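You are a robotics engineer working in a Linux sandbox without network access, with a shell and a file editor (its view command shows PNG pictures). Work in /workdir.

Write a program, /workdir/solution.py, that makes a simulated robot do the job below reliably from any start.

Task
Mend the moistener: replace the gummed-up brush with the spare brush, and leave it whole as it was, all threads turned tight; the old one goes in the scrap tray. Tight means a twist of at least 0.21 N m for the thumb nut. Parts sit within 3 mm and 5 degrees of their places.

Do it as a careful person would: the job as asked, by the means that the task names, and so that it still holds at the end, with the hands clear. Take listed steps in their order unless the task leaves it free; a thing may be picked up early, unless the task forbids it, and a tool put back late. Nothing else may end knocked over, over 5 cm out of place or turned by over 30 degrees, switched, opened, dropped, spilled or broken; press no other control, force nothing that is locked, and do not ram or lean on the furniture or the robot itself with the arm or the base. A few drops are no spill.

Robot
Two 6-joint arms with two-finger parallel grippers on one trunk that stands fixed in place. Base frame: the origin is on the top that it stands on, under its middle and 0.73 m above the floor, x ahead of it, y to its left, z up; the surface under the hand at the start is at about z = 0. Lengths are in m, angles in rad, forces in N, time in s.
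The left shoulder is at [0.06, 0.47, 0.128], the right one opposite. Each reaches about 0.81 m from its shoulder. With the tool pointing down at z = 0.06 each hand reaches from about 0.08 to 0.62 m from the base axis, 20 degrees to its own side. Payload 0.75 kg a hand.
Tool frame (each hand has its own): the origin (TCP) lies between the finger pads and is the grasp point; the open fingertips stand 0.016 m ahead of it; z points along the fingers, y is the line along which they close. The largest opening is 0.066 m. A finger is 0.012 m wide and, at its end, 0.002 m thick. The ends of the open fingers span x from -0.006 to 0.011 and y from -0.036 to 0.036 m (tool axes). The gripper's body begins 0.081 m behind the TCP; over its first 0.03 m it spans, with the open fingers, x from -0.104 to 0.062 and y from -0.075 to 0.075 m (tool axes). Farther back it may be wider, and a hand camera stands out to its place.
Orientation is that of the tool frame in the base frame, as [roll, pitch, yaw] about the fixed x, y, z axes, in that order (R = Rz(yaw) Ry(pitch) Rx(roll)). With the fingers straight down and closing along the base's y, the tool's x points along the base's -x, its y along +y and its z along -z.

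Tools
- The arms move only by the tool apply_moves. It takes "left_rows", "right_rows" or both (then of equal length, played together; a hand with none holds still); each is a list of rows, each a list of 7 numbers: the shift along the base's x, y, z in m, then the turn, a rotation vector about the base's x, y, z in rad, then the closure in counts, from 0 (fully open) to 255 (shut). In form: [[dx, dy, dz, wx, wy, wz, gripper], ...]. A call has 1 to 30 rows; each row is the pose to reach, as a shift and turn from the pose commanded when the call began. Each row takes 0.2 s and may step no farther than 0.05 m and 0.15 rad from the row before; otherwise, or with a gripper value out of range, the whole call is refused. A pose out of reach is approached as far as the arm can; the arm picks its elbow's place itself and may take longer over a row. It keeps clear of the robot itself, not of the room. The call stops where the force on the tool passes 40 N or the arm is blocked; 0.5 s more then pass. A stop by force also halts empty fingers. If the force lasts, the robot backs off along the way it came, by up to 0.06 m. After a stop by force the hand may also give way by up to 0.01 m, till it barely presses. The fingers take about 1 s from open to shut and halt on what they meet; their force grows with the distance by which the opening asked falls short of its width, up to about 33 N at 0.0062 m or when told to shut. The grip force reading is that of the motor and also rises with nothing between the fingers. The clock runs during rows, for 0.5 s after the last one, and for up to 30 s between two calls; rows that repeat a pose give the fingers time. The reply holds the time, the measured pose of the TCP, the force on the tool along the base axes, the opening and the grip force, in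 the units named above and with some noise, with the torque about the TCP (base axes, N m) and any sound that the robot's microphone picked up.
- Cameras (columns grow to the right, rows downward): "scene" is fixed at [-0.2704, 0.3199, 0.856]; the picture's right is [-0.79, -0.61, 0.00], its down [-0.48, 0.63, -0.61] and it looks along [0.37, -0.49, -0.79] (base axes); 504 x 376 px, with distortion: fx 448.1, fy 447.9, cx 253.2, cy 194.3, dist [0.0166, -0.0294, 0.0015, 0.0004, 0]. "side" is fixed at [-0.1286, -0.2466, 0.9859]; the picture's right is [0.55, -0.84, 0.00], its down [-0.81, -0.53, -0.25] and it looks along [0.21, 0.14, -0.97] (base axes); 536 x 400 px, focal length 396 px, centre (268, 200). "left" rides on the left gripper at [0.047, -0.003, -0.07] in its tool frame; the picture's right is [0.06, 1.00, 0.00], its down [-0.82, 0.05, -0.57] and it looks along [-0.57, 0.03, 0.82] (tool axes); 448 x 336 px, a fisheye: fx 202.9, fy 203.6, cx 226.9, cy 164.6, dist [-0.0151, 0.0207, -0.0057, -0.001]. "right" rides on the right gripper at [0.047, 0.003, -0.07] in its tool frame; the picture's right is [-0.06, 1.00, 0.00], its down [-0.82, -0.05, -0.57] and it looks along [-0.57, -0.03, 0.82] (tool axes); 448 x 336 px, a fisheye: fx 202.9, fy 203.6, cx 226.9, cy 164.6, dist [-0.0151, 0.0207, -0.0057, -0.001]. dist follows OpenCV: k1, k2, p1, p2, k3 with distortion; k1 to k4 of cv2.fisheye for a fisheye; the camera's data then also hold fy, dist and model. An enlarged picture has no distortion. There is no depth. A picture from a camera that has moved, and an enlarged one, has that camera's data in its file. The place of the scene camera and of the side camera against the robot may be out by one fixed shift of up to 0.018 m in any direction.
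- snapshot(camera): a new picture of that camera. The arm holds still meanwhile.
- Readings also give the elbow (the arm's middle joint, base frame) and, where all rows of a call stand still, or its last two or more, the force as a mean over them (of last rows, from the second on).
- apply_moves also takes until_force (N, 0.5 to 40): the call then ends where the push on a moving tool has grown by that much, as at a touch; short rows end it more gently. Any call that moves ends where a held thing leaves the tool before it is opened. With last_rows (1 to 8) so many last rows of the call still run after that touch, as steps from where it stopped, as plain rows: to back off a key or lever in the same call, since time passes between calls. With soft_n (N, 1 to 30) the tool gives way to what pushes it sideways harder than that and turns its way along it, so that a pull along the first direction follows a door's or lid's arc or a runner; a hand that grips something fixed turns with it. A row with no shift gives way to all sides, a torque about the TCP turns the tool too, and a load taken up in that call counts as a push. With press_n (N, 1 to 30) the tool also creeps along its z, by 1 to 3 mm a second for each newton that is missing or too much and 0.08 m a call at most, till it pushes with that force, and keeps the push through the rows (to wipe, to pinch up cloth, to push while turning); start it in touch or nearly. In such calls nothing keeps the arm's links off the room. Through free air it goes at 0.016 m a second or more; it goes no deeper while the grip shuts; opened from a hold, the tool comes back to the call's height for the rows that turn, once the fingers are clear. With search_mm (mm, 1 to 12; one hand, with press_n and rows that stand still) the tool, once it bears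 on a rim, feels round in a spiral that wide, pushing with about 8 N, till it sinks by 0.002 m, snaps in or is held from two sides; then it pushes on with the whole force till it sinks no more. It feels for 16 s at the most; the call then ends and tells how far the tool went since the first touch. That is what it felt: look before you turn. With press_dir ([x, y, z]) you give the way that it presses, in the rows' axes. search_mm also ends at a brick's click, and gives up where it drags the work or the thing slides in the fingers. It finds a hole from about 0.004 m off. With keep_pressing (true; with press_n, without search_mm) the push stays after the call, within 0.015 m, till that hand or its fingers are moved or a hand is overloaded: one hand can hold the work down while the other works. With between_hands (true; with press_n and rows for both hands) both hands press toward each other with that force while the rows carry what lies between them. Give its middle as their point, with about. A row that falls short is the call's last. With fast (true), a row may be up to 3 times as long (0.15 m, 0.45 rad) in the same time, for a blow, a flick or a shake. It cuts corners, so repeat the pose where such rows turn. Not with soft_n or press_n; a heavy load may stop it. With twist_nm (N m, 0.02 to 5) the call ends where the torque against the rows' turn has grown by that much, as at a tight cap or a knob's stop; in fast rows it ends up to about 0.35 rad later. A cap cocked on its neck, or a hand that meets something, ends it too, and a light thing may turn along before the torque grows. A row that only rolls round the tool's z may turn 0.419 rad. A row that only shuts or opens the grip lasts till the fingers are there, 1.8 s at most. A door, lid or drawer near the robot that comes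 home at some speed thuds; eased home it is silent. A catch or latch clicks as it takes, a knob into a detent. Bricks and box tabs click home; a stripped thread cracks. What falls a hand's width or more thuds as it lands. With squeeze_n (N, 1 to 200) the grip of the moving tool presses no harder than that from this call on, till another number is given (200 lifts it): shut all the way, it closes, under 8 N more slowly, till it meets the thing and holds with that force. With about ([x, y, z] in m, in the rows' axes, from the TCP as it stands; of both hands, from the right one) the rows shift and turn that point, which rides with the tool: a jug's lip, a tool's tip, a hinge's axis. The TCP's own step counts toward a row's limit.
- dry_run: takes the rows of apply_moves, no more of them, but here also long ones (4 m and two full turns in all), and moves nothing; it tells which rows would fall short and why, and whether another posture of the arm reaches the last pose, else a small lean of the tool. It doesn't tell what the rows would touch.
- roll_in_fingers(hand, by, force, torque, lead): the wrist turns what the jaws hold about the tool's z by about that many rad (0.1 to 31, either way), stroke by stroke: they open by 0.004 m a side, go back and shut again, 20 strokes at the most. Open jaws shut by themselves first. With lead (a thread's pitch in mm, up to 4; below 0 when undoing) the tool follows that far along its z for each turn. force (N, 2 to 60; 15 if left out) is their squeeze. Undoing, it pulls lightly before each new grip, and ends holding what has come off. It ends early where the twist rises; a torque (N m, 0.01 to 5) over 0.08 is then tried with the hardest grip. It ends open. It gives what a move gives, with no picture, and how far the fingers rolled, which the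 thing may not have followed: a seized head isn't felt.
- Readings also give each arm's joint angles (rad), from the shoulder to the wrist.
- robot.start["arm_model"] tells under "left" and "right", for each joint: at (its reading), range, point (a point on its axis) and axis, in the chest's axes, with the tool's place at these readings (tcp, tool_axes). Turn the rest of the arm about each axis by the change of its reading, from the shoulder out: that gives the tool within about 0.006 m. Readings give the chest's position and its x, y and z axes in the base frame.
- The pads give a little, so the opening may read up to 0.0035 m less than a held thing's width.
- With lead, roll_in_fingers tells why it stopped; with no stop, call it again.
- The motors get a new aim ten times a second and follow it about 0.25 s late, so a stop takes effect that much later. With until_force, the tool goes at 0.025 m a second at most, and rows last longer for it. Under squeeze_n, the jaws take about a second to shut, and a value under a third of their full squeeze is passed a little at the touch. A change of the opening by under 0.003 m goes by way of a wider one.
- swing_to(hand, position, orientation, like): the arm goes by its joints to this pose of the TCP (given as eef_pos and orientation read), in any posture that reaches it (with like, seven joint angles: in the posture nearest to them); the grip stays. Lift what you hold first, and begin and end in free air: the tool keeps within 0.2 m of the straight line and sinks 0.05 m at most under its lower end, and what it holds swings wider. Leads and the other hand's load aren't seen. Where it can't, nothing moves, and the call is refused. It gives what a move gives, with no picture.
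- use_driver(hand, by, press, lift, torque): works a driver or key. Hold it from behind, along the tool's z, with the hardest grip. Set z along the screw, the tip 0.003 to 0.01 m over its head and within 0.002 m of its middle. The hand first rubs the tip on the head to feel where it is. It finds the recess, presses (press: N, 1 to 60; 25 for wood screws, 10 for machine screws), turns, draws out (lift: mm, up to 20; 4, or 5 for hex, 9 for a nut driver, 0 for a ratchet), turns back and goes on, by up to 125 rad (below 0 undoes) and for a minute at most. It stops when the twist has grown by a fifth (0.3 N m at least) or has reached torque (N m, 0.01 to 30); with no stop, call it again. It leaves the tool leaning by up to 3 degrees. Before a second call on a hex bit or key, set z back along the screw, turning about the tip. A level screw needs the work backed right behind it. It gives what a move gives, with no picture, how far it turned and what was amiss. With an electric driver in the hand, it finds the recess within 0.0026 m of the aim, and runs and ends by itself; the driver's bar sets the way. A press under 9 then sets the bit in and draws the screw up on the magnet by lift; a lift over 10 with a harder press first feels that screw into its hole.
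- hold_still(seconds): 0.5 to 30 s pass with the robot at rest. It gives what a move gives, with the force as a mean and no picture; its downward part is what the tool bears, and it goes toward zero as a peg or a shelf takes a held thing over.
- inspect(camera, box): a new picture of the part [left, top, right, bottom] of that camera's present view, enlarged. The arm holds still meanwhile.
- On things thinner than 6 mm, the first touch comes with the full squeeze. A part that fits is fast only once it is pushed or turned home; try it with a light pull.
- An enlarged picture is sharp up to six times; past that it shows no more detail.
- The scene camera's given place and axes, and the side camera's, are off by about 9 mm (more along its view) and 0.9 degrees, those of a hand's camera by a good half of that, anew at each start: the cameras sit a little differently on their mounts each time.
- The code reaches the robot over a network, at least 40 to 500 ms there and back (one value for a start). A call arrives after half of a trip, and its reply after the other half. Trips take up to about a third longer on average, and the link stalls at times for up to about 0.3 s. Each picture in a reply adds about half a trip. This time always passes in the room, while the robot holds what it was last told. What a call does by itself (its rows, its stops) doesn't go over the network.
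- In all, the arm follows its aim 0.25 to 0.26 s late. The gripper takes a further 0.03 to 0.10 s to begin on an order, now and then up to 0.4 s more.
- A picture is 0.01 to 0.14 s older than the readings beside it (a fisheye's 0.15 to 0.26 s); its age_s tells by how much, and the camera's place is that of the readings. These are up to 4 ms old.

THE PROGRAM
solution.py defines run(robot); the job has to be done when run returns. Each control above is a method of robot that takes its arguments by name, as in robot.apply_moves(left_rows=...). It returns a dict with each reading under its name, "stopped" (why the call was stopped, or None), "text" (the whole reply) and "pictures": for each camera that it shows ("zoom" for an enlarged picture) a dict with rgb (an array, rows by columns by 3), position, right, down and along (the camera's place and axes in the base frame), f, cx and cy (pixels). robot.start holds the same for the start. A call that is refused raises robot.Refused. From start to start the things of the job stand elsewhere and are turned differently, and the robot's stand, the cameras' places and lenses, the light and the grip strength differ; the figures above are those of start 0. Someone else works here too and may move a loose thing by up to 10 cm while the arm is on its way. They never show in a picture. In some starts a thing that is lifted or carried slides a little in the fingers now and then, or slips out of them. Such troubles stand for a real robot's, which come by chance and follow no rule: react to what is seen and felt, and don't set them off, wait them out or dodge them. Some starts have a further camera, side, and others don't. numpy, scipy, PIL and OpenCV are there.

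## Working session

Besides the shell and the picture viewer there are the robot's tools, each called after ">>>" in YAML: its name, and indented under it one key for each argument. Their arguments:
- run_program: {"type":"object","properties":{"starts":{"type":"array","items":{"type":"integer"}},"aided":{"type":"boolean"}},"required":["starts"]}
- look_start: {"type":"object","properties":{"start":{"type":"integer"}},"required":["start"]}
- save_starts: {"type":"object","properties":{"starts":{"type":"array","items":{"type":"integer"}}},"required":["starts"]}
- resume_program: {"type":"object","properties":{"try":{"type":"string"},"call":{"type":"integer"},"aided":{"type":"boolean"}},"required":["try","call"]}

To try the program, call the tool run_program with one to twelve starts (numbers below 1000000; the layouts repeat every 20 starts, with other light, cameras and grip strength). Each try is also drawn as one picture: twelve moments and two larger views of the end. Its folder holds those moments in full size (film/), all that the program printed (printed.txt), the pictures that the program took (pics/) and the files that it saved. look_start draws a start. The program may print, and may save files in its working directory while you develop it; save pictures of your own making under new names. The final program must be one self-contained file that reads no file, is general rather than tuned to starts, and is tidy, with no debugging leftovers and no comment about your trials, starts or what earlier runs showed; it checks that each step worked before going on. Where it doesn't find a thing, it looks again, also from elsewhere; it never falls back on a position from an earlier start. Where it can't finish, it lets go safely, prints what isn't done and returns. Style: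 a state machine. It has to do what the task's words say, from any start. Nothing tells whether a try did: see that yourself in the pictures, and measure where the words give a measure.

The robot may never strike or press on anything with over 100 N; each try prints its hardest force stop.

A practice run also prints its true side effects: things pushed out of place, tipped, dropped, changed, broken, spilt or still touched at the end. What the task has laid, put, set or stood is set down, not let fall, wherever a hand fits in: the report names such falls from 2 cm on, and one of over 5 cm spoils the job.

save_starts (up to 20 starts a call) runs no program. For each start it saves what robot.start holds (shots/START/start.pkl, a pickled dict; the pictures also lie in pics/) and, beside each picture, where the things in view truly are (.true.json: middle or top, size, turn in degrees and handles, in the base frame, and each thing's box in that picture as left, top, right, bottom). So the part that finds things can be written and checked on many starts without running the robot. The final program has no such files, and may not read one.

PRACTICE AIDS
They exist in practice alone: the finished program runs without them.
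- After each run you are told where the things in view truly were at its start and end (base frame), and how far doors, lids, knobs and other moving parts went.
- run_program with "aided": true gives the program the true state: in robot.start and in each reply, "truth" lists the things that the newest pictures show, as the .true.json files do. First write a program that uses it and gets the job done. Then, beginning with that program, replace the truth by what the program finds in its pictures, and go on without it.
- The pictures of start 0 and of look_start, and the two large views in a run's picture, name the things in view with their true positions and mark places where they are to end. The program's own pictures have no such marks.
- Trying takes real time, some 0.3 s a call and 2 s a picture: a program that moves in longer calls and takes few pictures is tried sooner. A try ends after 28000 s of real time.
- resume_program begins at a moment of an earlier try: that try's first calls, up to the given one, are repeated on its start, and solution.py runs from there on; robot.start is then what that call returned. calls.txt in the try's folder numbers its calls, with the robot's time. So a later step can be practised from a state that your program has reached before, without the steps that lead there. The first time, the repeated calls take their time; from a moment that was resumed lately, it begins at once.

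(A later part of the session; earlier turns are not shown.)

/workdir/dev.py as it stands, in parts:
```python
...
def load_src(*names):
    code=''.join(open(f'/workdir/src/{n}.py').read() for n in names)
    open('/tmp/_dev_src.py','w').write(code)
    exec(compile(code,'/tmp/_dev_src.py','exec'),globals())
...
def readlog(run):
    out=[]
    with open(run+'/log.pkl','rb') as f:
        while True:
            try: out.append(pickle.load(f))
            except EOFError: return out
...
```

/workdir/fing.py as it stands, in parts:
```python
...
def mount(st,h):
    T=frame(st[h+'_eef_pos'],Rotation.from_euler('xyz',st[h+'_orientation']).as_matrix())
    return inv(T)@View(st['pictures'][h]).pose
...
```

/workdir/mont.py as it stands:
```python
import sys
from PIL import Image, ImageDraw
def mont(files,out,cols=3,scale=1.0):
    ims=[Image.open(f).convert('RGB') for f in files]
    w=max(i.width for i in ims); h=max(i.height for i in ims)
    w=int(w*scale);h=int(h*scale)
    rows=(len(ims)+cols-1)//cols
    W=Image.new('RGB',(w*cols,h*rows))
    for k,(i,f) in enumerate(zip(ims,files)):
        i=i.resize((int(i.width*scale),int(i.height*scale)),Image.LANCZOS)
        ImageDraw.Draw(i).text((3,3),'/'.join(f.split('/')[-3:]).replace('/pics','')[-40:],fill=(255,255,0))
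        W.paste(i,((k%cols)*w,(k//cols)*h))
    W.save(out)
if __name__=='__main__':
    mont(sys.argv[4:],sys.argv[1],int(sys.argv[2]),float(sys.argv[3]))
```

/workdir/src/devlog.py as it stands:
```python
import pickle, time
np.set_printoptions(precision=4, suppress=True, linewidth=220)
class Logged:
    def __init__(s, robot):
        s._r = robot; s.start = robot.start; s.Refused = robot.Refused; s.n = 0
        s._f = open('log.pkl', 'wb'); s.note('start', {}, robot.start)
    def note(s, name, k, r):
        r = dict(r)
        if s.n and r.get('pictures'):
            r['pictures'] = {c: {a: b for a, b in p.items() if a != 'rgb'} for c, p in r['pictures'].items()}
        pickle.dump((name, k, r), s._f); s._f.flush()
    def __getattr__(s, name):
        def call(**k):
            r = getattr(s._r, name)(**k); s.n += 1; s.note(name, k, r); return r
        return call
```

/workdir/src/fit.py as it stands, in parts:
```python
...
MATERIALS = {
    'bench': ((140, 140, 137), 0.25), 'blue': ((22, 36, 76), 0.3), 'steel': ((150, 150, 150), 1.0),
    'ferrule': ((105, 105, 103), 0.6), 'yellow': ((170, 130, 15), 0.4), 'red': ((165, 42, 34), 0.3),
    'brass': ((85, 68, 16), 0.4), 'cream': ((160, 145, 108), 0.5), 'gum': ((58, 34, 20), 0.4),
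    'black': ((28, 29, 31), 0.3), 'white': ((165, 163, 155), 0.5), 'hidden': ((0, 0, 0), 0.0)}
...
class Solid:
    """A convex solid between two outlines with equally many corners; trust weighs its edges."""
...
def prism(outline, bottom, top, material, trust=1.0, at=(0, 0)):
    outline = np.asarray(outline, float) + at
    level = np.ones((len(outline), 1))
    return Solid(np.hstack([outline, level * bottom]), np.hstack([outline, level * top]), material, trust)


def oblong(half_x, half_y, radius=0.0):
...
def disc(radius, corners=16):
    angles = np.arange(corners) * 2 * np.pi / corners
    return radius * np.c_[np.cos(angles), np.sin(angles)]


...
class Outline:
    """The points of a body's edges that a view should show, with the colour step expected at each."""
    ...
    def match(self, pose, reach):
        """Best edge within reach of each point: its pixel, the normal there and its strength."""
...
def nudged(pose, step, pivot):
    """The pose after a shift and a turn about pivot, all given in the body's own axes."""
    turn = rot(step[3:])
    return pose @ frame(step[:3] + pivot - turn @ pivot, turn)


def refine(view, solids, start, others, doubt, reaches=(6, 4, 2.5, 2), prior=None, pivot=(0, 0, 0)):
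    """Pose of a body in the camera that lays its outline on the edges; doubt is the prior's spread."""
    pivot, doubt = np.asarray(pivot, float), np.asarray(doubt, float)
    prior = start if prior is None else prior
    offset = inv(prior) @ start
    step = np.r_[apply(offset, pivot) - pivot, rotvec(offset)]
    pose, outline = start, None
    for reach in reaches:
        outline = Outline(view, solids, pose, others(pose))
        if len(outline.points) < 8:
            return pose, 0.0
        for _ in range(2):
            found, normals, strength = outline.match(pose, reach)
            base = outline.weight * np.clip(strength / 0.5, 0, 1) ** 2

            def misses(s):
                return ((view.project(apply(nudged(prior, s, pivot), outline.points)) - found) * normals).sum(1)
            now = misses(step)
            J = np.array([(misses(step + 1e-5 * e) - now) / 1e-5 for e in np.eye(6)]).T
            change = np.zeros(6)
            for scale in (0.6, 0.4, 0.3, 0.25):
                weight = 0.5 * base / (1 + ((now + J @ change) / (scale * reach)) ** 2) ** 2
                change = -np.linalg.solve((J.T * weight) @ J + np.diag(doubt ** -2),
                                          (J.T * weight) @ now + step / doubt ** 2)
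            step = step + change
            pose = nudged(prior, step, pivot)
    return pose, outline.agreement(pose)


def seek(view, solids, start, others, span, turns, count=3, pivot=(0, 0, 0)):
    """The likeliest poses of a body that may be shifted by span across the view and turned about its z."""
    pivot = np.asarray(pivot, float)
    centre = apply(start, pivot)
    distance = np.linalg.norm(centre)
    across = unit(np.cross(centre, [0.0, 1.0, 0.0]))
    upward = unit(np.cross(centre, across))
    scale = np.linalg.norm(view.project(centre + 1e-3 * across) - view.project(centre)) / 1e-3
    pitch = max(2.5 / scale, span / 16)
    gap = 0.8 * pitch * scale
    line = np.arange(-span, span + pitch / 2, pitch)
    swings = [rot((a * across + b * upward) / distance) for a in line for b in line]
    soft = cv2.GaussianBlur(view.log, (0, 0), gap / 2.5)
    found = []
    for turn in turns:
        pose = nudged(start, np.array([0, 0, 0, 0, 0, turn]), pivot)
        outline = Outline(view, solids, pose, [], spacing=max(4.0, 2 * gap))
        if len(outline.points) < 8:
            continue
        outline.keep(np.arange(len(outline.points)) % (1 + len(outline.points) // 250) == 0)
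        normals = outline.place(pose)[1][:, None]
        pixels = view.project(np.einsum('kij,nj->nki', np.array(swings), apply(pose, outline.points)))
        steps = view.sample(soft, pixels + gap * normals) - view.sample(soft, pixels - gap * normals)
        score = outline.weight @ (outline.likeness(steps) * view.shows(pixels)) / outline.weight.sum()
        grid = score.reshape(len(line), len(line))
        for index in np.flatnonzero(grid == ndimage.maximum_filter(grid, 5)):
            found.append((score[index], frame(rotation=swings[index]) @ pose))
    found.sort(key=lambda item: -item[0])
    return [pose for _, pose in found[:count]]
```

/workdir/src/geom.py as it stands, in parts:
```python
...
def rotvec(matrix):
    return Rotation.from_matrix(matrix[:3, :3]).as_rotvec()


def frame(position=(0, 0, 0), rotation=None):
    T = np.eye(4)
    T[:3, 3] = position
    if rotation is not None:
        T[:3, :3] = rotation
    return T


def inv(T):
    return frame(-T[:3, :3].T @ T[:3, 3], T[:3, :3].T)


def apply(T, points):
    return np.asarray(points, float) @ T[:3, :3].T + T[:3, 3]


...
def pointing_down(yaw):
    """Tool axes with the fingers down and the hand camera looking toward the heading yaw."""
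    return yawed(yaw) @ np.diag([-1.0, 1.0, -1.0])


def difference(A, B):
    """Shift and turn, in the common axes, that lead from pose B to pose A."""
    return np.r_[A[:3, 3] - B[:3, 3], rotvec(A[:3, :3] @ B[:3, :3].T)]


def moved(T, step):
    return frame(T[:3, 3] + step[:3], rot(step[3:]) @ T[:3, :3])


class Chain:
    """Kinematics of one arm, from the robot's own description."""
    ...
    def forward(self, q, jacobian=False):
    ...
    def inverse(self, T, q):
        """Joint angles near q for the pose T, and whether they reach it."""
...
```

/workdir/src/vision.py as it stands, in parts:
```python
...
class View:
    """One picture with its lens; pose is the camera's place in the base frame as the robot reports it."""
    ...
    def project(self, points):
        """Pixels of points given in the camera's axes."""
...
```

```bash
cd /workdir; python3 - <<'E'
s=open('src/fit.py').read()
a=s.index("def refine("); b=s.index("def seek(")
s=s[:a]+'''def refine(views, solids, start, others, doubt, reaches=(6, 4, 2.5, 2), prior=None, pivot=(0, 0, 0)):
    """Pose of a body, in a camera that took all the views, that lays its outline on the pictures' edges.

    others(pose) lists what else is in sight; doubt is the spread of the prior along the body's axes.
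    Returns the pose and the share of the outline that agrees with the pictures."""
    pivot, doubt = np.asarray(pivot, float), np.asarray(doubt, float)
    prior = start if prior is None else prior
    offset = inv(prior) @ start
    step = np.r_[apply(offset, pivot) - pivot, rotvec(offset)]
    pose = start
    for reach in reaches:
        outlines = [Outline(view, solids, pose, others(pose)) for view in views]
        outlines = [outline for outline in outlines if len(outline.points) >= 8]
        if not outlines:
            return pose, 0.0
        for _ in range(2):
            matches = [outline.match(pose, reach) for outline in outlines]
            base = np.concatenate([o.weight * np.clip(m[2] / 0.5, 0, 1) ** 2 for o, m in zip(outlines, matches)])

            def misses(trial):
                place = nudged(prior, trial, pivot)
                return np.concatenate([((o.view.project(apply(place, o.points)) - m[0]) * m[1]).sum(1)
                                       for o, m in zip(outlines, matches)])
            now = misses(step)
            J = np.array([(misses(step + 1e-5 * e) - now) / 1e-5 for e in np.eye(6)]).T
            change = np.zeros(6)
            for scale in (0.6, 0.4, 0.3, 0.25):
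                weight = 0.5 * base / (1 + ((now + J @ change) / (scale * reach)) ** 2) ** 2
                change = -np.linalg.solve((J.T * weight) @ J + np.diag(doubt ** -2),
                                          (J.T * weight) @ now + step / doubt ** 2)
            step = step + change
            pose = nudged(prior, step, pivot)
    return pose, float(np.average([o.agreement(pose) for o in outlines], weights=[o.weight.sum() for o in outlines]))


'''+s[b:]
s=s.replace("def seek(view, solids, start, others, span","def seek(view, solids, start, span")
open('src/fit.py','w').write(s)
E
cat > src/models.py <<'E'

# ---------------------------------------------------------------- the parts (m); y runs from the nut to the tab

STUD_Y, TAB_Y, PITCH_X = -0.076, 0.0535, 0.032
PLATE_Z, NUT_Z, POCKET_Z, STAND_Z = 0.038, 0.042, 0.008, 0.006
TIP = 0.016                                                  # from the TCP to the fingertips
OPENING = 0.066

TUB = [prism(oblong(0.0553, 0.0917), 0.0, 0.034, 'blue'),
       prism(oblong(0.051, 0.046), 0.0, 0.0375, 'hidden', 0.0)]
PLATE = [prism(oblong(0.05, 0.092, 0.0075), 0.0, 0.004, 'steel'),
         prism(oblong(0.0233, 0.0047), 0.004, 0.0353, 'yellow', at=(0, TAB_Y))]
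NUT = [prism(disc(0.0082), 0.0, 0.0127, 'brass', 0.5), prism(disc(0.0137, 24), 0.0127, 0.0245, 'red')]
STAND = [prism(oblong(0.026, 0.05, 0.0037), 0.0, 0.02, 'black')]


def brush(bristles):
    return [prism(oblong(0.008, 0.036), 0.0, 0.03, 'black'),
            prism(oblong(0.0064, 0.0308), 0.03, 0.0493, 'ferrule'),
            prism(oblong(0.0049, 0.0298), 0.0493, 0.0687, bristles, 0.3)]


CLEAN_BRUSH, GUMMED_BRUSH = brush('cream'), brush('gum')


def placed(solids, pose):
    """Copies of solids, moved to a pose."""
    copies = []
    for solid in solids:
        lower, upper = np.split(apply(pose, solid.corners), 2)
        copies.append(Solid(lower, upper, list(MATERIALS)[solid.material], solid.trust))
    return copies


def finger_pair(width, sections, material):
    """Both fingers, lofted through sections of (z, least x, most x, inner y, outer y)."""
    solids = []
    for side in (1, -1):
        rings = [np.array([[x, side * (width / 2 + y), z] for x, y in ((x0, y0), (x1, y0), (x1, y1), (x0, y1))])
                 for z, x0, x1, y0, y1 in sections]
        solids += [Solid(a, b, material) for a, b in zip(rings, rings[1:])]
    return solids


def fingertips(width):
    return finger_pair(width, [(TIP, -0.0042, 0.006, -0.0003, 0.0006), (-0.025, -0.019, 0.0148, 0.0039, 0.0175)], 'black')


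def finger_mask(width):
    """The fingers, a little too large, as things that hide what lies behind them."""
    return finger_pair(width, [(TIP + 0.001, -0.005, 0.007, -0.001, 0.0015), (-0.025, -0.02, 0.016, 0.003, 0.02),
                               (-0.03, -0.022, 0.019, 0.003, 0.05), (-0.081, -0.045, 0.022, 0.006, 0.075)], 'hidden')
E
cat > src/arm.py <<'E'

# ---------------------------------------------------------------- one arm

class Arm:
    """An arm that is steered by where its hand truly is: the readings plus joint offsets learnt from its camera."""
    SAG = np.array([0.0, -0.012, -0.012, 0.0, 0.0, 0.0])     # command minus reading, apart from friction
    PLAY = np.array([0.002, 0.017, 0.004, 0.003, 0.003, 0.003])  # how far friction lets a joint trail

    def __init__(self, robot, name):
        start = robot.start
        self.robot, self.name = robot, name
        self.chain = Chain(start['arm_model'][name], frame(start['chest position'], np.array(start['chest axes']).T))
        self.joints = self.chain.at.copy()
        self.offset = np.zeros(6)
        self.trail = np.zeros(6)
        self.closure = 0
        self.read(start)
        self.lens = View(start['pictures'][name])
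        self.mount = inv(self.chain.forward(self.joints)) @ self.lens.pose

    def read(self, reply):
        name = self.name
        turn = Rotation.from_euler('xyz', reply[name + '_orientation']).as_matrix()
        guess = np.array(reply[name + '_joint angles'])[Chain.JOINTS]
        joints, found = self.chain.inverse(frame(reply[name + '_eef_pos'], turn), guess)
        self.joints = joints if found and np.abs(joints - guess).max() < 0.02 else guess
        self.width = reply[name + '_gripper_width']
        self.force = np.array(reply.get(name + '_mean force', reply[name + '_force']))
        self.reply = reply

    @property
    def pose(self):
        return self.chain.forward(self.joints + self.offset)

    @property
    def camera(self):
        return self.pose @ self.mount

    def correct(self, camera):
        """Learn the joint offsets from the camera's true pose."""
        pose = camera @ inv(self.mount)
        for _ in range(4):
            now, J = self.chain.forward(self.joints + self.offset, True)
            J, error = J * np.array([1, 1, 1, 0.1, 0.1, 0.1])[:, None], difference(pose, now) * [1, 1, 1, 0.1, 0.1, 0.1]
            self.offset = self.offset + np.linalg.solve(J.T @ J + 2e-5 * np.eye(6), J.T @ error)

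    def solve(self, pose, near=None):
        """Readings at which the hand truly has the pose, and whether it can be reached."""
        joints, found = self.chain.inverse(pose, (self.joints if near is None else near) + self.offset)
        return joints - self.offset, found

    def follow(self, poses, push=False, **options):
        """Play one row for each pose. With push, a joint that is held back counts as pressing, not as misjudged."""
        command = self.joints + self.SAG + self.trail
        origin = self.chain.forward(command)
        rows, joints, trail = [], self.joints, self.trail.copy()
        for pose in poses:
            goal = self.solve(pose, joints)[0]
            trail = np.clip(trail + (goal - joints) * np.maximum(self.PLAY / 0.001, 1), -self.PLAY, self.PLAY)
            joints = goal
            rows.append(difference(self.chain.forward(goal + self.SAG + trail), origin))
        rows = self.within_limits(rows)
        reply = self.robot.apply_moves(**{self.name + '_rows': [[*map(float, row), self.closure] for row in rows]}, **options)
        self.read(reply)
        lag = joints + trail - self.joints
        self.trail = lag if push and not reply['stopped'] else np.clip(lag, -self.PLAY, self.PLAY)
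        return reply

    @staticmethod
    def within_limits(rows):
        limited, last = [], np.zeros(6)
        for row in rows:
            step = row - last
            parts = int(np.ceil(max(np.linalg.norm(step[:3]) / 0.045, np.linalg.norm(step[3:]) / 0.14, 1e-9)))
            limited += [last + step * (k + 1) / parts for k in range(parts)]
            last = row
        return limited

    def line(self, goal, stride=0.025, **options):
        """Go straight to a pose, by stride metres a row."""
        start = self.pose
        step = difference(goal, start)
        count = int(np.ceil(max(np.linalg.norm(step[:3]) / stride, np.linalg.norm(step[3:]) / 0.11, 1e-9)))
        poses = [moved(start, step * (k + 1) / count) for k in range(count)]
        for first in range(0, count, 25):
            reply = self.follow(poses[first:first + 25], **options)
            if reply['stopped']:
                break
        return reply

    def miss(self, goal, point=(0, 0, TIP)):
        """How far a point of the hand is from its goal, sideways and in height, and how far the hand is turned."""
        error = apply(goal, point) - apply(self.pose, point)
        return np.linalg.norm(error[:2]), abs(error[2]), np.linalg.norm(difference(goal, self.pose)[3:])

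    def settle(self, goal, within=(0.0006, 0.0015, 0.01), point=(0, 0, TIP), tries=8):
        for _ in range(tries):
            if (np.array(self.miss(goal, point)) < within).all():
                return True
            self.line(goal, 0.012)
        return bool((np.array(self.miss(goal, point)) < within).all())

    def grip(self, width, rows=2, **options):
        self.closure = int(np.clip(round(255 * (1 - width / OPENING)), 0, 255))
        reply = self.robot.apply_moves(**{self.name + '_rows': [[0.0] * 6 + [self.closure]] * rows}, **options)
        self.read(reply)
        return self.width

    def snapshot(self):
        return View(self.robot.snapshot(camera=self.name)['pictures'][self.name])

    def zoom(self, points, widest=0.8):
        """An enlarged picture round points given in the camera's axes."""
        points = np.asarray(points)
        flat = np.clip(points[:, :2] / np.maximum(points[:, 2:], 1e-3), -widest, widest)
        low, high = flat.min(0), flat.max(0)
        half = np.maximum((high - low) / 2, 0.1)
        corners = np.c_[[(low + high) / 2 - half, (low + high) / 2 + half], [1, 1]]
        pixels = np.clip(self.lens.project(corners), 0, [self.lens.width - 1, self.lens.height - 1])
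        box = [int(round(value)) for value in pixels.ravel()]
        return View(self.robot.inspect(camera=self.name, box=box)['pictures']['zoom'])

    def fingers(self):
        return finger_mask(self.width), inv(self.mount)

    def calibrate(self):
        """Find where the camera sits on its mount, from the open fingertips."""
        tips = apply(inv(self.mount), [[x, y, TIP] for x in (-0.02, 0.02) for y in (-0.055, 0.055)])
        views = [self.snapshot(), self.zoom(tips)]
        solids = fingertips(OPENING)
        fits = [refine(views[:1], solids, frame([0, 0, depth]) @ pose, lambda _: [], [0.005] * 3 + [0.004] * 3, (8, 5, 3), inv(self.mount))
                for pose in seek(views[0], solids, inv(self.mount), 0.012, [0.0], 1) for depth in (-0.007, 0.0, 0.007)]
        pose, agreement = refine(views, solids, max(fits, key=lambda fit: fit[1])[0], lambda _: [],
                                 [0.005] * 3 + [0.003] * 3, (4, 3, 2), inv(self.mount))
        self.mount = inv(pose)
        return agreement
E
cat > exp4.py <<'E'
def run(robot):
    robot=Logged(robot)
    T={t['name']:t for t in robot.start['truth']}
    M=frame([*T['keeper plate']['centre'][:2],0])
    L,R=Arm(robot,'left'),Arm(robot,'right')
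    S=TUB+placed(PLATE,frame([0,0,PLATE_Z]))+placed(NUT,frame([0,STUD_Y,NUT_Z]))
    for x,b in((-1,CLEAN_BRUSH),(0,GUMMED_BRUSH),(1,CLEAN_BRUSH)): S+=placed(b,frame([x*PITCH_X,0,POCKET_Z]))
    def look(A,wide=False):
        T0=inv(A.camera)@M; hand=[A.fingers()]; before=A.pose
        views=[A.snapshot()]
        starts=seek(views[0],S,T0,0.03,(-.06,0,.06),pivot=(0,0,.04)) if wide else [T0]
        T1,q=max([refine(views,S,t,lambda p:hand,[.01]*3+[.1]*3,(12,8,6,4,3) if wide else (6,4,3),pivot=(0,0,.04)) for t in starts],key=lambda x:x[1])
        views.append(A.zoom(apply(T1,np.vstack([s.corners for s in S]))))
        T1,q=refine(views,S,T1,lambda p:hand,[.01]*3+[.1]*3,(3,2,2),pivot=(0,0,.04))
        A.correct(M@inv(T1)); print('look %.2f'%q,difference(A.pose,before)*1000,A.offset*1000)
    def settle(A,G,n=5):
        for i in range(n):
            A.line(G,0.025 if i==0 else 0.012); print('   ',difference(A.pose,G)*1000,A.trail*1000)
            if (np.array(A.miss(G))<(0.0005,0.001,0.008)).all(): break
    L.line(frame([0.25,0.42,0.25],pointing_down(0)))
    at=lambda z,yaw=np.pi/2: M@frame([0,STUD_Y,z],pointing_down(yaw))
    R.line(at(0.17))
    m=R.mount.copy(); print('cal',R.calibrate(),difference(R.mount,m)*1000)
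    look(R,True)
    for yaw in (np.pi/2,0.3,2.3,np.pi/2):
        settle(R,at(0.13,yaw)); look(R)
    settle(R,at(0.095)); look(R)
    R.grip(0.042)
    settle(R,at(0.074),8); look(R); settle(R,at(0.074),8)
    r=robot.roll_in_fingers(hand='right',by=-8,force=15,torque=0.6,lead=-1.25); print(r['text']); R.read(r)
    robot.snapshot(camera='right'); print([t for t in robot.snapshot(camera='scene')['truth'] if 'nut' in t['name']])
    r=robot.roll_in_fingers(hand='right',by=-31,force=15,torque=0.6,lead=-1.25); print(r['text']); R.read(r)
    robot.snapshot(camera='right'); print([t for t in robot.snapshot(camera='scene')['truth'] if 'nut' in t['name']])
E
cat > mk.sh <<'E'
#!/bin/bash
cd /workdir; cat src/geom.py src/vision.py src/fit.py src/models.py src/arm.py src/devlog.py "$@" > solution.py; python3 -m py_compile solution.py; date
E
chmod +x mk.sh; ./mk.sh exp4.py
```

```text
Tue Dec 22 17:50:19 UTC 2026
```

>>> run_program:
  starts: [2]
  aided: true

```text
start 2: the program ran to its end; ended at 160 s after 65 calls; force stops 0; side effects: wet nut is still touched; picture: runs/007_start2/film.png
truly, at the start (base frame, m): clean brush middle [0.208, 0.05, 0.044], turned -90.0 degrees; spare brush middle [0.358, -0.159, 0.042], turned -76.0 degrees; clean brush middle [0.272, 0.05, 0.044], turned -90.0 degrees; keeper plate middle [0.24, 0.05, 0.056], turned -90.0 degrees; thumb nut middle [0.24, -0.026, 0.055], turned -90.0 degrees; gummed-up brush middle [0.24, 0.05, 0.044], turned -90.0 degrees; wet scrap top [0.23, 0.29, 0.004], turned -90.0 degrees; brush stand middle [0.358, -0.159, 0.01], turned -76.0 degrees; scrap tray middle [0.23, 0.29, 0.02], turned -90.0 degrees; leaflet middle [0.589, -0.022, 0.133], turned -80.0 degrees
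truly, at the end (base frame, m): clean brush middle [0.208, 0.05, 0.044], turned -90.0 degrees; spare brush middle [0.358, -0.159, 0.042], turned -76.0 degrees; clean brush middle [0.272, 0.05, 0.044], turned -90.0 degrees; keeper plate middle [0.24, 0.05, 0.056], turned -90.0 degrees; thumb nut middle [0.24, -0.026, 0.055], turned 50.0 degrees; gummed-up brush middle [0.24, 0.05, 0.044], turned -90.0 degrees; wet scrap top [0.23, 0.29, 0.004], turned -90.0 degrees; brush stand middle [0.358, -0.159, 0.01], turned -76.0 degrees; scrap tray middle [0.23, 0.29, 0.02], turned -90.0 degrees; leaflet middle [0.589, -0.022, 0.133], turned -80.0 degrees
6.6693 -4.0432 -1.7116] [-1.1104 16.086  -2.416  -1.6811  3.     -0.3976]
    [-0.2616 -0.2586 -1.2863 -1.2972 -1.2859 -3.4214] [-2.     -0.1867 -4.      3.      3.     -3.    ]
    [-0.4055 -1.302  -0.9625 -4.717   7.8389  2.9671] [  0.5217 -14.0602  -4.      -2.7158  -1.8887   3.    ]
    [-0.3197 -1.2042 -0.5729 -2.7787  7.8967  3.1012] [  2. -17.  -4.  -3.  -3.   3.]
    [ 0.47    0.1058  0.5715 -1.3279 -4.4339 -3.0101] [  0.9046 -17.      -1.9626   1.8304  -3.      -2.5635]
    [ 0.3005  0.9031  0.6428  3.6532 -4.2834 -2.5088] [ -2.     -16.1613   4.       3.       0.3158  -3.    ]
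t: 123.2
left_eef_pos: [0.2456, 0.4194, 0.254]
left_orientation: [-3.14, 0.016, 3.138]
left_force: [0.9, 0.0, 0.0]
left_mean force: [0.37, -0.06, -0.1]
left_moment: [-0.03, -0.05, 0.01]
left_gripper_width: 0.066
left_grip_force: 0.0
left_joint angles: [0.269, -0.557, 0.0, 1.995, -0.002, 1.689, 0.265]
left_elbow: [-0.0472, 0.4988, 0.4126]
right_eef_pos: [0.2404, -0.0328, 0.0651]
right_orientation: [-3.063, 0.016, 1.031]
right_force: [-1.6, -3.2, -0.5]
right_mean force: [-0.64, -3.83, -0.22]
right_moment: [0.02, -0.08, 0.03]
right_gripper_width: 0.0659
right_grip_force: 0.1
right_joint angles: [1.145, 0.482, 0.0, 1.436, 0.086, 1.23, -3.056]
right_elbow: [0.1369, -0.2973, 0.3655]
chest position: [-0.0001, 0.0001, 0.1278]
chest axes: [[1.0, 0.0, 0.0], [0.0, 1.0, 0.0], [0.0, 0.0, 1.0]]
fingers rolled: -2.304
strokes: 4
[{'name': 'thumb nut', 'centre': [0.24, -0.026, 0.055], 'size': [0.028, 0.028, 0.025], 'yaw': 41.0, 'tilt': 0, 'foot_top_z': [0.043, 0.068]}]
t: 159.5
left_eef_pos: [0.2455, 0.4194, 0.2541]
left_orientation: [-3.14, 0.016, 3.138]
left_force: [0.0, 0.7, 0.1]
left_moment: [0.02, -0.01, 0.04]
left_gripper_width: 0.066
left_grip_force: 0.0
left_joint angles: [0.269, -0.557, 0.0, 1.995, -0.002, 1.689, 0.265]
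left_elbow: [-0.0472, 0.4988, 0.4126]
right_eef_pos: [0.2365, -0.0339, 0.0668]
right_orientation: [-3.084, 0.06, 0.571]
right_force: [-2.0, -11.0, -0.7]
right_moment: [0.35, 0.05, -0.15]
right_gripper_width: 0.0261
right_grip_force: 15.5
right_joint angles: [1.152, 0.478, 0.0, 1.436, 0.086, 1.244, -2.587]
right_elbow: [0.1362, -0.2944, 0.3684]
chest position: [-0.0001, 0.0001, 0.1278]
chest axes: [[1.0, 0.0, 0.0], [0.0, 1.0, 0.0], [0.0, 0.0, 1.0]]
fingers rolled: -0.052
strokes: 3
stopped: the arm has no room for the strokes
[{'name': 'thumb nut', 'centre': [0.24, -0.026, 0.055], 'size': [0.028, 0.028, 0.025], 'yaw': 50.0, 'tilt': 0, 'foot_top_z': [0.043, 0.068]}]
```

```bash
cd /workdir; d=$(ls -d runs/* | tail -1); echo $d; grep -v '^left_\|^chest\|elbow' $d/printed.txt | cut -c1-400; tail -8 $d/calls.txt
```

```text
runs/007_start2
cal 0.7610436216568854 [-0.8443  0.1913  0.2059 -2.4269 -0.1113  2.6713]
look 0.81 [   1.6321    5.307    -4.6733  -32.5503 -103.6281   25.3861] [  45.5589   16.523    -7.0099 -108.5401  -14.6223   23.6649]
    [-1.3058  1.301  -4.4772 -7.2266  1.457   3.3015] [ -2.     -17.       4.       3.      -1.5956  -3.    ]
    [ 0.1768 -0.6473 -1.4547 -4.9919  5.6506  2.8397] [  0.2423 -17.       4.      -0.3628  -1.56     2.57  ]
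    [ 1.4198 -1.1606  1.0782 -1.114  -1.2157  4.7861] [  2.    -14.861   4.     -1.43   -3.      3.   ]
    [ 0.1812 -0.3782  1.1261  1.9304  0.4451 -3.9607] [ 2.     17.      3.2299  1.8486 -3.      0.3277]
    [ 0.1394  0.4452  0.9422  4.6565 -1.3697  0.3659] [ 2.     17.     -0.4564 -2.0945  0.0969 -2.4419]
look 0.80 [ 0.2542 -0.215   0.8751  1.7381 -0.6692 -6.9566] [  44.8994   14.3129   -6.3892 -108.537   -14.8961   29.9616]
    [-1.5154 -0.9905  0.5628 -5.3629 -0.891   4.2407] [-1.6727 17.     -4.      3.     -2.0766  3.    ]
    [-1.4175 -0.9832 -0.1155 -6.5097 -1.7321 -2.5251] [-2. 17. -4.  3. -3. -3.]
    [-0.478  -0.2397 -0.1608 -3.6697  3.8068 -1.1171] [-1.8401 14.844  -1.0703  0.8305 -3.     -3.    ]
    [ 1.9258  1.3706 -0.0319  5.7591 -5.5334 -0.2918] [ -0.1086 -17.       4.      -0.0149   3.      -2.3182]
    [ 0.4194  1.8763  0.1704  5.8975 -5.5759  1.6805] [  0.1127 -17.       4.       3.       3.      -0.9175]
look 0.78 [ -3.9287   1.726   -0.4322  13.639  -17.4165  -0.9093] [  58.5553    1.2624   16.3614 -120.1477  -43.557    46.4885]
    [ -0.6828  -1.4149  -1.1428 -10.9502   1.3068  -7.0162] [-2.     14.318  -3.561  -0.1205 -3.     -3.    ]
    [-0.0609 -0.8202 -0.8056 -5.5721 11.2697  2.0446] [  1.9932 -17.       2.6777  -3.      -3.       3.    ]
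    [ 2.0338  0.8636 -0.3236  4.9194 -2.2054  3.2264] [  2.     -17.       4.      -2.8283   2.2745   3.    ]
    [ 0.4922  0.3548 -0.3868  0.2849 -2.8952  4.1604] [  1.6008 -17.       4.       0.2895   3.       3.    ]
    [-0.7448 -0.5042 -0.0535 -3.435   0.4872 -4.9565] [ -0.5894 -16.7579   3.4243   3.      -0.0405  -3.    ]
look 0.79 [  5.7946  -0.7815  -0.1457 -12.5809  17.3151   1.3868] [  42.1838   20.3918  -13.9732 -109.1134  -14.0295   27.2974]
    [ -0.7133   1.7718   1.158   -1.8249 -10.0994   1.597 ] [ -2. -17.   4.   3.  -3.  -3.]
    [-0.3159  1.4064  1.3463  0.2852 -5.1444 -4.2807] [ -2. -17.   4.   3.  -3.  -3.]
    [-0.755  -1.3227 -1.656  -2.2682  2.1118 -3.1978] [ -1.9593 -14.5069  -4.       1.8774   1.2198  -3.    ]
    [-0.3552 -1.4056 -1.6238 -0.9874  0.4151  4.0406] [-1.4554 17.     -4.     -1.4976  3.      1.4621]
    [-0.1624 -0.9947 -0.1348  1.4772  0.2448 -1.2216] [ 0.1844 17.     -4.     -2.3105  3.      2.6903]
look 0.78 [-1.8306 -0.8337  0.7527 -0.4224  1.2361  0.6046] [  44.669    15.2746   -8.2776 -108.1157  -13.7536   29.0296]
    [ 0.9127 -0.1491  3.7166  6.7547 -1.647   1.6003] [ 0.3133 17.      4.     -3.     -3.      1.1722]
    [ 1.1848 -0.6187 -2.0328 -2.2673  2.4119  1.0532] [ 2.     13.5455  2.6992 -3.     -1.2567  3.    ]
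    [ 0.1506 -0.3706 -0.3625 -6.8176  0.0051  0.0148] [  1.5156 -17.       2.3392  -0.3678  -3.       1.8943]
    [-0.2852  0.1153 -0.2002 -3.731   1.0443 -0.7116] [ -0.2752 -17.       4.       3.      -3.      -3.    ]
look 0.79 [-0.2157  0.108  -0.2151  1.7713 -6.7264 -0.6457] [  47.4931   12.6596   -3.2184 -113.8623  -20.3395   33.9407]
    [-0.9161  1.2926  2.9065  0.3971 -2.2842  2.0987] [-2. 17.  4.  3. -3. -3.]
    [ 1.056  -0.2111 -1.5817 -3.7233  2.9377 -3.1572] [ 0.7556 11.5766  4.      1.6198 -3.     -2.9822]
    [ 1.0063 -0.5469 -3.4098 -1.8343  4.2266 -2.2968] [  2.     -17.       1.2215  -3.       1.9425  -0.4614]
    [ 0.5638 -0.8826 -3.0039 -4.8222  0.1704  1.4209] [  2.     -17.      -4.      -1.2496   3.       3.    ]
    [-1.0961 -0.1336 -0.4585 -4.5125 -2.1156  2.7529] [ -1.5413 -17.      -3.9894   3.       0.5623   1.0531]
    [-1.4291  1.7543  1.4502  7.3185 -0.8562  3.4204] [ -2.     -14.3683  -3.3012   0.9535   0.8285  -2.2801]
    [ 0.7133  0.7867  1.504   5.5242 -2.9698 -1.7683] [-1.5212 17.      0.4683 -2.2907  3.     -1.6257]
    [-0.2774 -1.2793 -0.3967 -3.4208 -0.0786 -2.0057] [-0.6615 17.     -0.3888  1.2582  2.4585 -3.    ]
look 0.75 [ 0.2908 -0.6259 -0.0136  0.708   0.8392 -0.5899] [  45.9996   10.879    -0.19   -112.7708  -21.9283   32.7041]
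    [-0.7339 -2.1281  0.1642 -6.0843  2.666   0.8211] [ 2.     17.     -4.      2.0627 -2.0028 -1.7949]
    [-0.8026 -0.511   0.4351 -3.1301  2.6686  1.8031] [ 1.3876 17.     -3.2327  0.1541 -3.      3.    ]
    [ 0.2157  1.4922 -1.0758  6.6693 -4.0432 -1.7116] [-1.1104 16.086  -2.416  -1.6811  3.     -0.3976]
    [-0.2616 -0.2586 -1.2863 -1.2972 -1.2859 -3.4214] [-2.     -0.1867 -4.      3.      3.     -3.    ]
    [-0.4055 -1.302  -0.9625 -4.717   7.8389  2.9671] [  0.5217 -14.0602  -4.      -2.7158  -1.8887   3.    ]
    [-0.3197 -1.2042 -0.5729 -2.7787  7.8967  3.1012] [  2. -17.  -4.  -3.  -3.   3.]
    [ 0.47    0.1058  0.5715 -1.3279 -4.4339 -3.0101] [  0.9046 -17.      -1.9626   1.8304  -3.      -2.5635]
    [ 0.3005  0.9031  0.6428  3.6532 -4.2834 -2.5088] [ -2.     -16.1613   4.       3.       0.3158  -3.    ]
t: 123.2
right_eef_pos: [0.2404, -0.0328, 0.0651]
right_orientation: [-3.063, 0.016, 1.031]
right_force: [-1.6, -3.2, -0.5]
right_mean force: [-0.64, -3.83, -0.22]
right_moment: [0.02, -0.08, 0.03]
right_gripper_width: 0.0659
right_grip_force: 0.1
right_joint angles: [1.145, 0.482, 0.0, 1.436, 0.086, 1.23, -3.056]
fingers rolled: -2.304
strokes: 4
[{'name': 'thumb nut', 'centre': [0.24, -0.026, 0.055], 'size': [0.028, 0.028, 0.025], 'yaw': 41.0, 'tilt': 0, 'foot_top_z': [0.043, 0.068]}]
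t: 159.5
right_eef_pos: [0.2365, -0.0339, 0.0668]
right_orientation: [-3.084, 0.06, 0.571]
right_force: [-2.0, -11.0, -0.7]
right_moment: [0.35, 0.05, -0.15]
right_gripper_width: 0.0261
right_grip_force: 15.5
right_joint angles: [1.152, 0.478, 0.0, 1.436, 0.086, 1.244, -2.587]
fingers rolled: -0.052
strokes: 3
stopped: the arm has no room for the strokes
[{'name': 'thumb nut', 'centre': [0.24, -0.026, 0.055], 'size': [0.028, 0.028, 0.025], 'yaw': 50.0, 'tilt': 0, 'foot_top_z': [0.043, 0.068]}]
58 53.2 s apply_moves
59 54.0 s apply_moves
60 123.2 s roll_in_fingers
61 123.3 s snapshot
62 123.5 s snapshot
63 159.5 s roll_in_fingers
64 159.6 s snapshot
65 159.8 s snapshot
```

View /workdir/runs/007_start2/film.png

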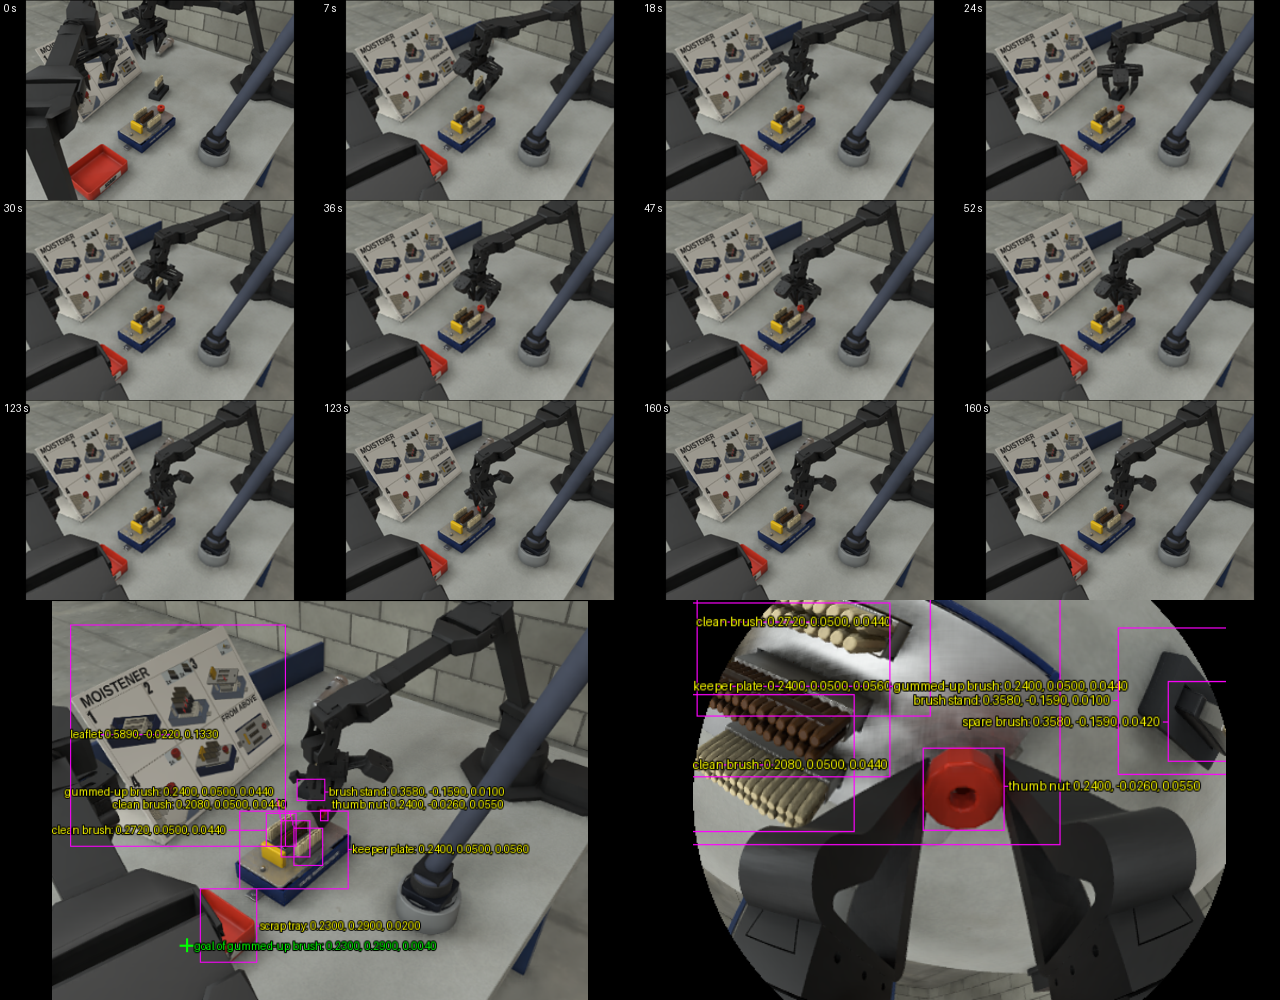

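```bash
cd /workdir; ls runs/007_start2/pics | grep png | tail -8;  python3 mont.py pics/m.png 3 1.2 $(ls runs/007_start2/pics/*.png | tail -n 5 | grep -v scene)
```

```text
045_right.png
046_zoom.png
058_right.png
059_zoom.png
071_right.png
072_scene.png
075_right.png
076_scene.png
```

View /workdir/pics/m.png

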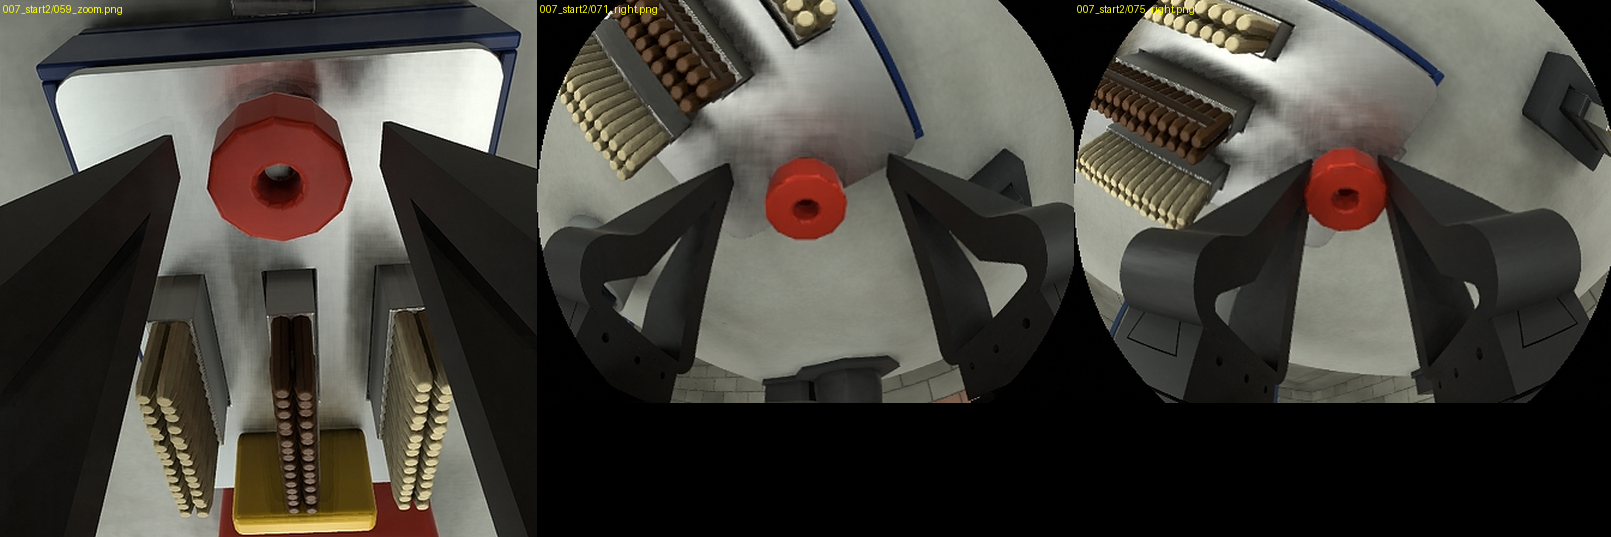

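```bash
cd /workdir; cat > an4.py <<'E'
from dev import *
load_src('geom','vision')
from dev import *
def series(run,h):
    log=readlog(run); st=log[0][2]
    ch=Chain(st['arm_model'][h],frame(st['chest position'],np.array(st['chest axes']).T))
    qc=ch.at+[0,-.012,-.012,0,0,0]; C=ch.forward(qc); q=ch.at.copy(); out=[]
    for name,k,r in log[1:]:
        if name=='roll_in_fingers' or r.get('stopped'): break
        if name!='apply_moves' or h+'_rows' not in k: continue
        C=moved(C,np.array(k[h+'_rows'][-1][:6])); qc1=ch.inverse(C,qc)[0]
        q1=ch.inverse(frame(r[h+'_eef_pos'],Rotation.from_euler('xyz',r[h+'_orientation']).as_matrix()),qc1)[0]
        out.append((qc1-qc,q1-q,qc1-q1)); q,qc=q1,qc1
    return np.array(out)*1000
if __name__=='__main__':
    np.set_printoptions(precision=1,formatter={'float':lambda x:'%6.1f'%x})
    o=series('runs/007_start2','right')
    for a,b,c in o: print(' | '.join('%6.1f %6.1f %5.1f'%(a[j],b[j],c[j]) for j in range(5)))
E
python3 an4.py
```

```text
 260.6  257.8   2.8 |   29.6   15.5   2.1 |  199.2  192.3  -5.0 |   -5.8   -4.7  -1.1 | -223.1 -220.6  -2.5
 -49.1  -41.0  -5.3 |  -37.5    2.8 -38.2 |  123.6  122.2  -3.7 |  113.3  107.7   4.4 | -111.4 -112.4  -1.6
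  -4.1   -6.3  -3.1 |  -10.3   -6.6 -41.9 |    1.5    0.6  -2.7 |    1.4    4.7   1.1 |    5.8    5.6  -1.4
   4.0   -0.8   1.7 |   -3.8   -5.9 -39.7 |    1.2    1.0  -2.6 |   -6.0   -4.9   0.0 |   -5.6   -1.3  -5.7
   3.1    1.9   2.9 |   33.4   -0.7  -5.6 |    1.2    0.9  -2.4 |    5.9    2.7   3.2 |   -3.4   -2.4  -6.6
   1.1    1.0   3.0 |    2.8    0.5  -3.2 |   -3.8   -0.2  -6.0 |   -4.6   -0.7  -0.7 |   -0.5   -3.5  -3.6
   2.9    4.1   1.8 |    6.3    2.2   0.9 |   -8.0    0.7 -14.7 |   -2.6   -2.4  -0.9 |    9.7    8.3  -2.2
  -3.7    0.3  -2.1 |    2.3    1.1   2.1 |   -1.9    0.5 -17.1 |    2.8   -1.2   3.1 |   -6.0   -0.9  -7.3
  -3.7   -3.8  -2.0 |    1.3    3.4  -0.0 |   -2.4   -5.4 -14.2 |    4.1    6.2   1.0 |   -4.2    1.4 -13.0
   0.5   -1.3  -0.3 |  -33.8   -0.2 -33.5 |    7.9   -0.0  -6.2 |   -6.0   -5.2   0.2 |   -5.7  -12.0  -6.7
   3.5    3.3  -0.1 |   -1.9   -0.6 -34.9 |    2.9    0.3  -3.6 |    6.0   -0.0   6.1 |    6.4    0.2  -0.4
 -17.6  -14.1  -3.6 |   52.8   14.3   3.6 |  -39.3  -20.4 -22.5 |    7.1   10.4   2.9 |   48.6   43.0   5.2
  -1.4   -5.4   0.4 |  -33.8    1.8 -32.0 |    1.9   -4.0 -16.6 |    6.0   11.3  -2.3 |   -8.3    1.0  -4.1
   4.0    0.8   3.6 |   -4.5   -2.5 -34.0 |    5.9    2.4 -13.1 |   -8.4   -8.5  -2.2 |   -9.5  -14.7   1.1
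   3.2    3.6   3.2 |   -2.0   -0.9 -35.1 |    2.0    1.6 -12.7 |    0.6   -2.4   0.8 |    6.1    3.3   3.9
  -1.2    1.0   1.0 |   -1.1   -1.3 -34.8 |    0.4    1.0 -13.3 |    5.3    1.8   4.4 |    2.0    5.0   0.9
  20.5   21.9  -0.4 |  -17.9  -15.9 -36.8 |   27.9   21.1  -6.5 |  -23.0  -19.9   1.3 |  -32.6  -28.5  -3.3
  -7.0   -3.3  -4.1 |   -3.0   -0.9 -38.9 |    8.6    0.8   1.4 |   10.2    5.4   6.0 |   -3.6   -0.0  -6.9
  -3.7   -3.7  -4.1 |   -2.0   -4.5 -36.4 |    7.8   17.4  -8.3 |    4.8    5.8   5.0 |   -3.5   -7.8  -2.6
   0.1   -0.4  -3.5 |   33.7   -1.1  -1.6 |   -9.1    1.6 -19.0 |   -4.5   -1.1   1.5 |    5.7   -2.4   5.5
   1.3   -0.4  -1.9 |    3.6   -0.9   2.9 |  -11.3   -3.6 -26.7 |   -0.1    0.8   0.7 |    6.6    2.1   9.9
  -3.8   -4.0  -1.7 |   33.1   27.3   8.7 |   75.2   64.1 -15.6 |   -2.5   -0.7  -1.1 | -105.8  -97.9   2.0
   4.0   -1.0   3.3 |    7.2   10.7   5.2 |    0.8    2.1 -16.9 |   -1.1    0.3  -2.5 |   -1.2   -2.9   3.7
   3.4    3.8   2.8 |  -33.9    0.2 -28.9 |   -6.6   -6.1 -17.3 |   -1.4   -4.0   0.1 |    6.0    9.2   0.5
  -1.4    0.3   1.0 |   -3.7   -0.9 -31.8 |    6.5    0.9 -11.6 |    6.0    2.2   3.9 |   -7.5   -2.5  -4.6
   0.0   -0.0   1.1 |    0.0   -1.0 -30.9 |    0.0    0.6 -12.2 |    0.0    1.9   2.0 |    0.0   -6.6   2.0
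  -5.3    0.0  -4.2 |   54.6   20.2   3.5 |   38.1   28.6  -2.8 |    4.3    2.2   4.0 |  -51.5  -42.9  -6.6
  -3.6   -6.4  -1.5 |    1.1    6.4  -1.9 |    8.4    4.9   0.7 |    2.1    3.4   2.7 |   -8.2   -5.6  -9.3
   4.0   -1.0   3.4 |  -34.2    0.0 -36.1 |    3.8    6.3  -1.8 |   -5.4    2.0  -4.8 |   -2.7   -7.6  -4.4
   3.7    2.6   4.6 |   -5.5   -1.2 -40.4 |   -8.0    0.6 -10.5 |   -3.4   -5.1  -3.1 |    6.0    1.8  -0.2
   1.1    4.6   1.0 |   -4.2   -3.3 -41.3 |   -3.5   -3.4 -10.6 |    6.0   -2.1   5.0 |    3.2    5.6  -2.6
  -4.0   -0.2  -2.8 |   -1.0   -3.6 -38.6 |    0.1   -0.6  -9.9 |    3.9    5.9   3.0 |   -6.0   -6.3  -2.3
  -3.3   -3.8  -2.3 |   33.5    0.2  -5.4 |    4.1   -0.5  -5.3 |   -6.0   -2.8  -0.3 |    5.7    1.2   2.1
   1.4    0.6  -1.4 |    2.4    0.6  -3.6 |    4.8    5.6  -6.1 |    2.8   -0.7   3.2 |    2.6    3.2   1.6
   4.1    1.1   1.6 |    3.6    0.3  -0.4 |  -11.0   -2.5 -14.5 |    1.3    0.5   4.0 |    1.6    6.0  -2.9
   0.3    0.9   1.0 |    3.3    2.8   0.1 |   -4.9   -5.7 -13.7 |   -0.8    1.2   2.1 |   -6.0    0.1  -9.1
  -1.8    0.7  -1.5 |    0.4    1.4  -0.8 |    3.9    3.0 -12.9 |   -4.5   -2.7   0.3 |   -5.1  -16.0   1.8
  -2.2   -0.3  -3.4 |  -16.3   -0.2 -17.0 |   -4.1    1.0 -18.0 |    5.3   -0.4   6.0 |   11.0    7.6   5.2
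  -1.0   -3.5  -0.9 |  -13.0    0.7 -30.7 |   -3.5   -2.2 -19.3 |    1.8    7.5   0.3 |    3.4    8.2   0.4
   4.0   -0.4   3.5 |   -4.3   -1.2 -33.8 |   -1.1    0.6 -21.0 |   -6.0    0.8  -6.5 |   -6.0   -1.2  -4.4
   3.0    4.0   2.4 |   -0.2   -0.2 -33.8 |   -1.7   -3.7 -19.0 |   -6.6  -11.4  -1.8 |   -3.7   -2.1  -6.0
  -3.3    0.1  -1.0 |   -0.1   -0.9 -33.0 |    8.1    1.2 -12.1 |    6.1    2.1   2.2 |   -1.6   -4.9  -2.7
```

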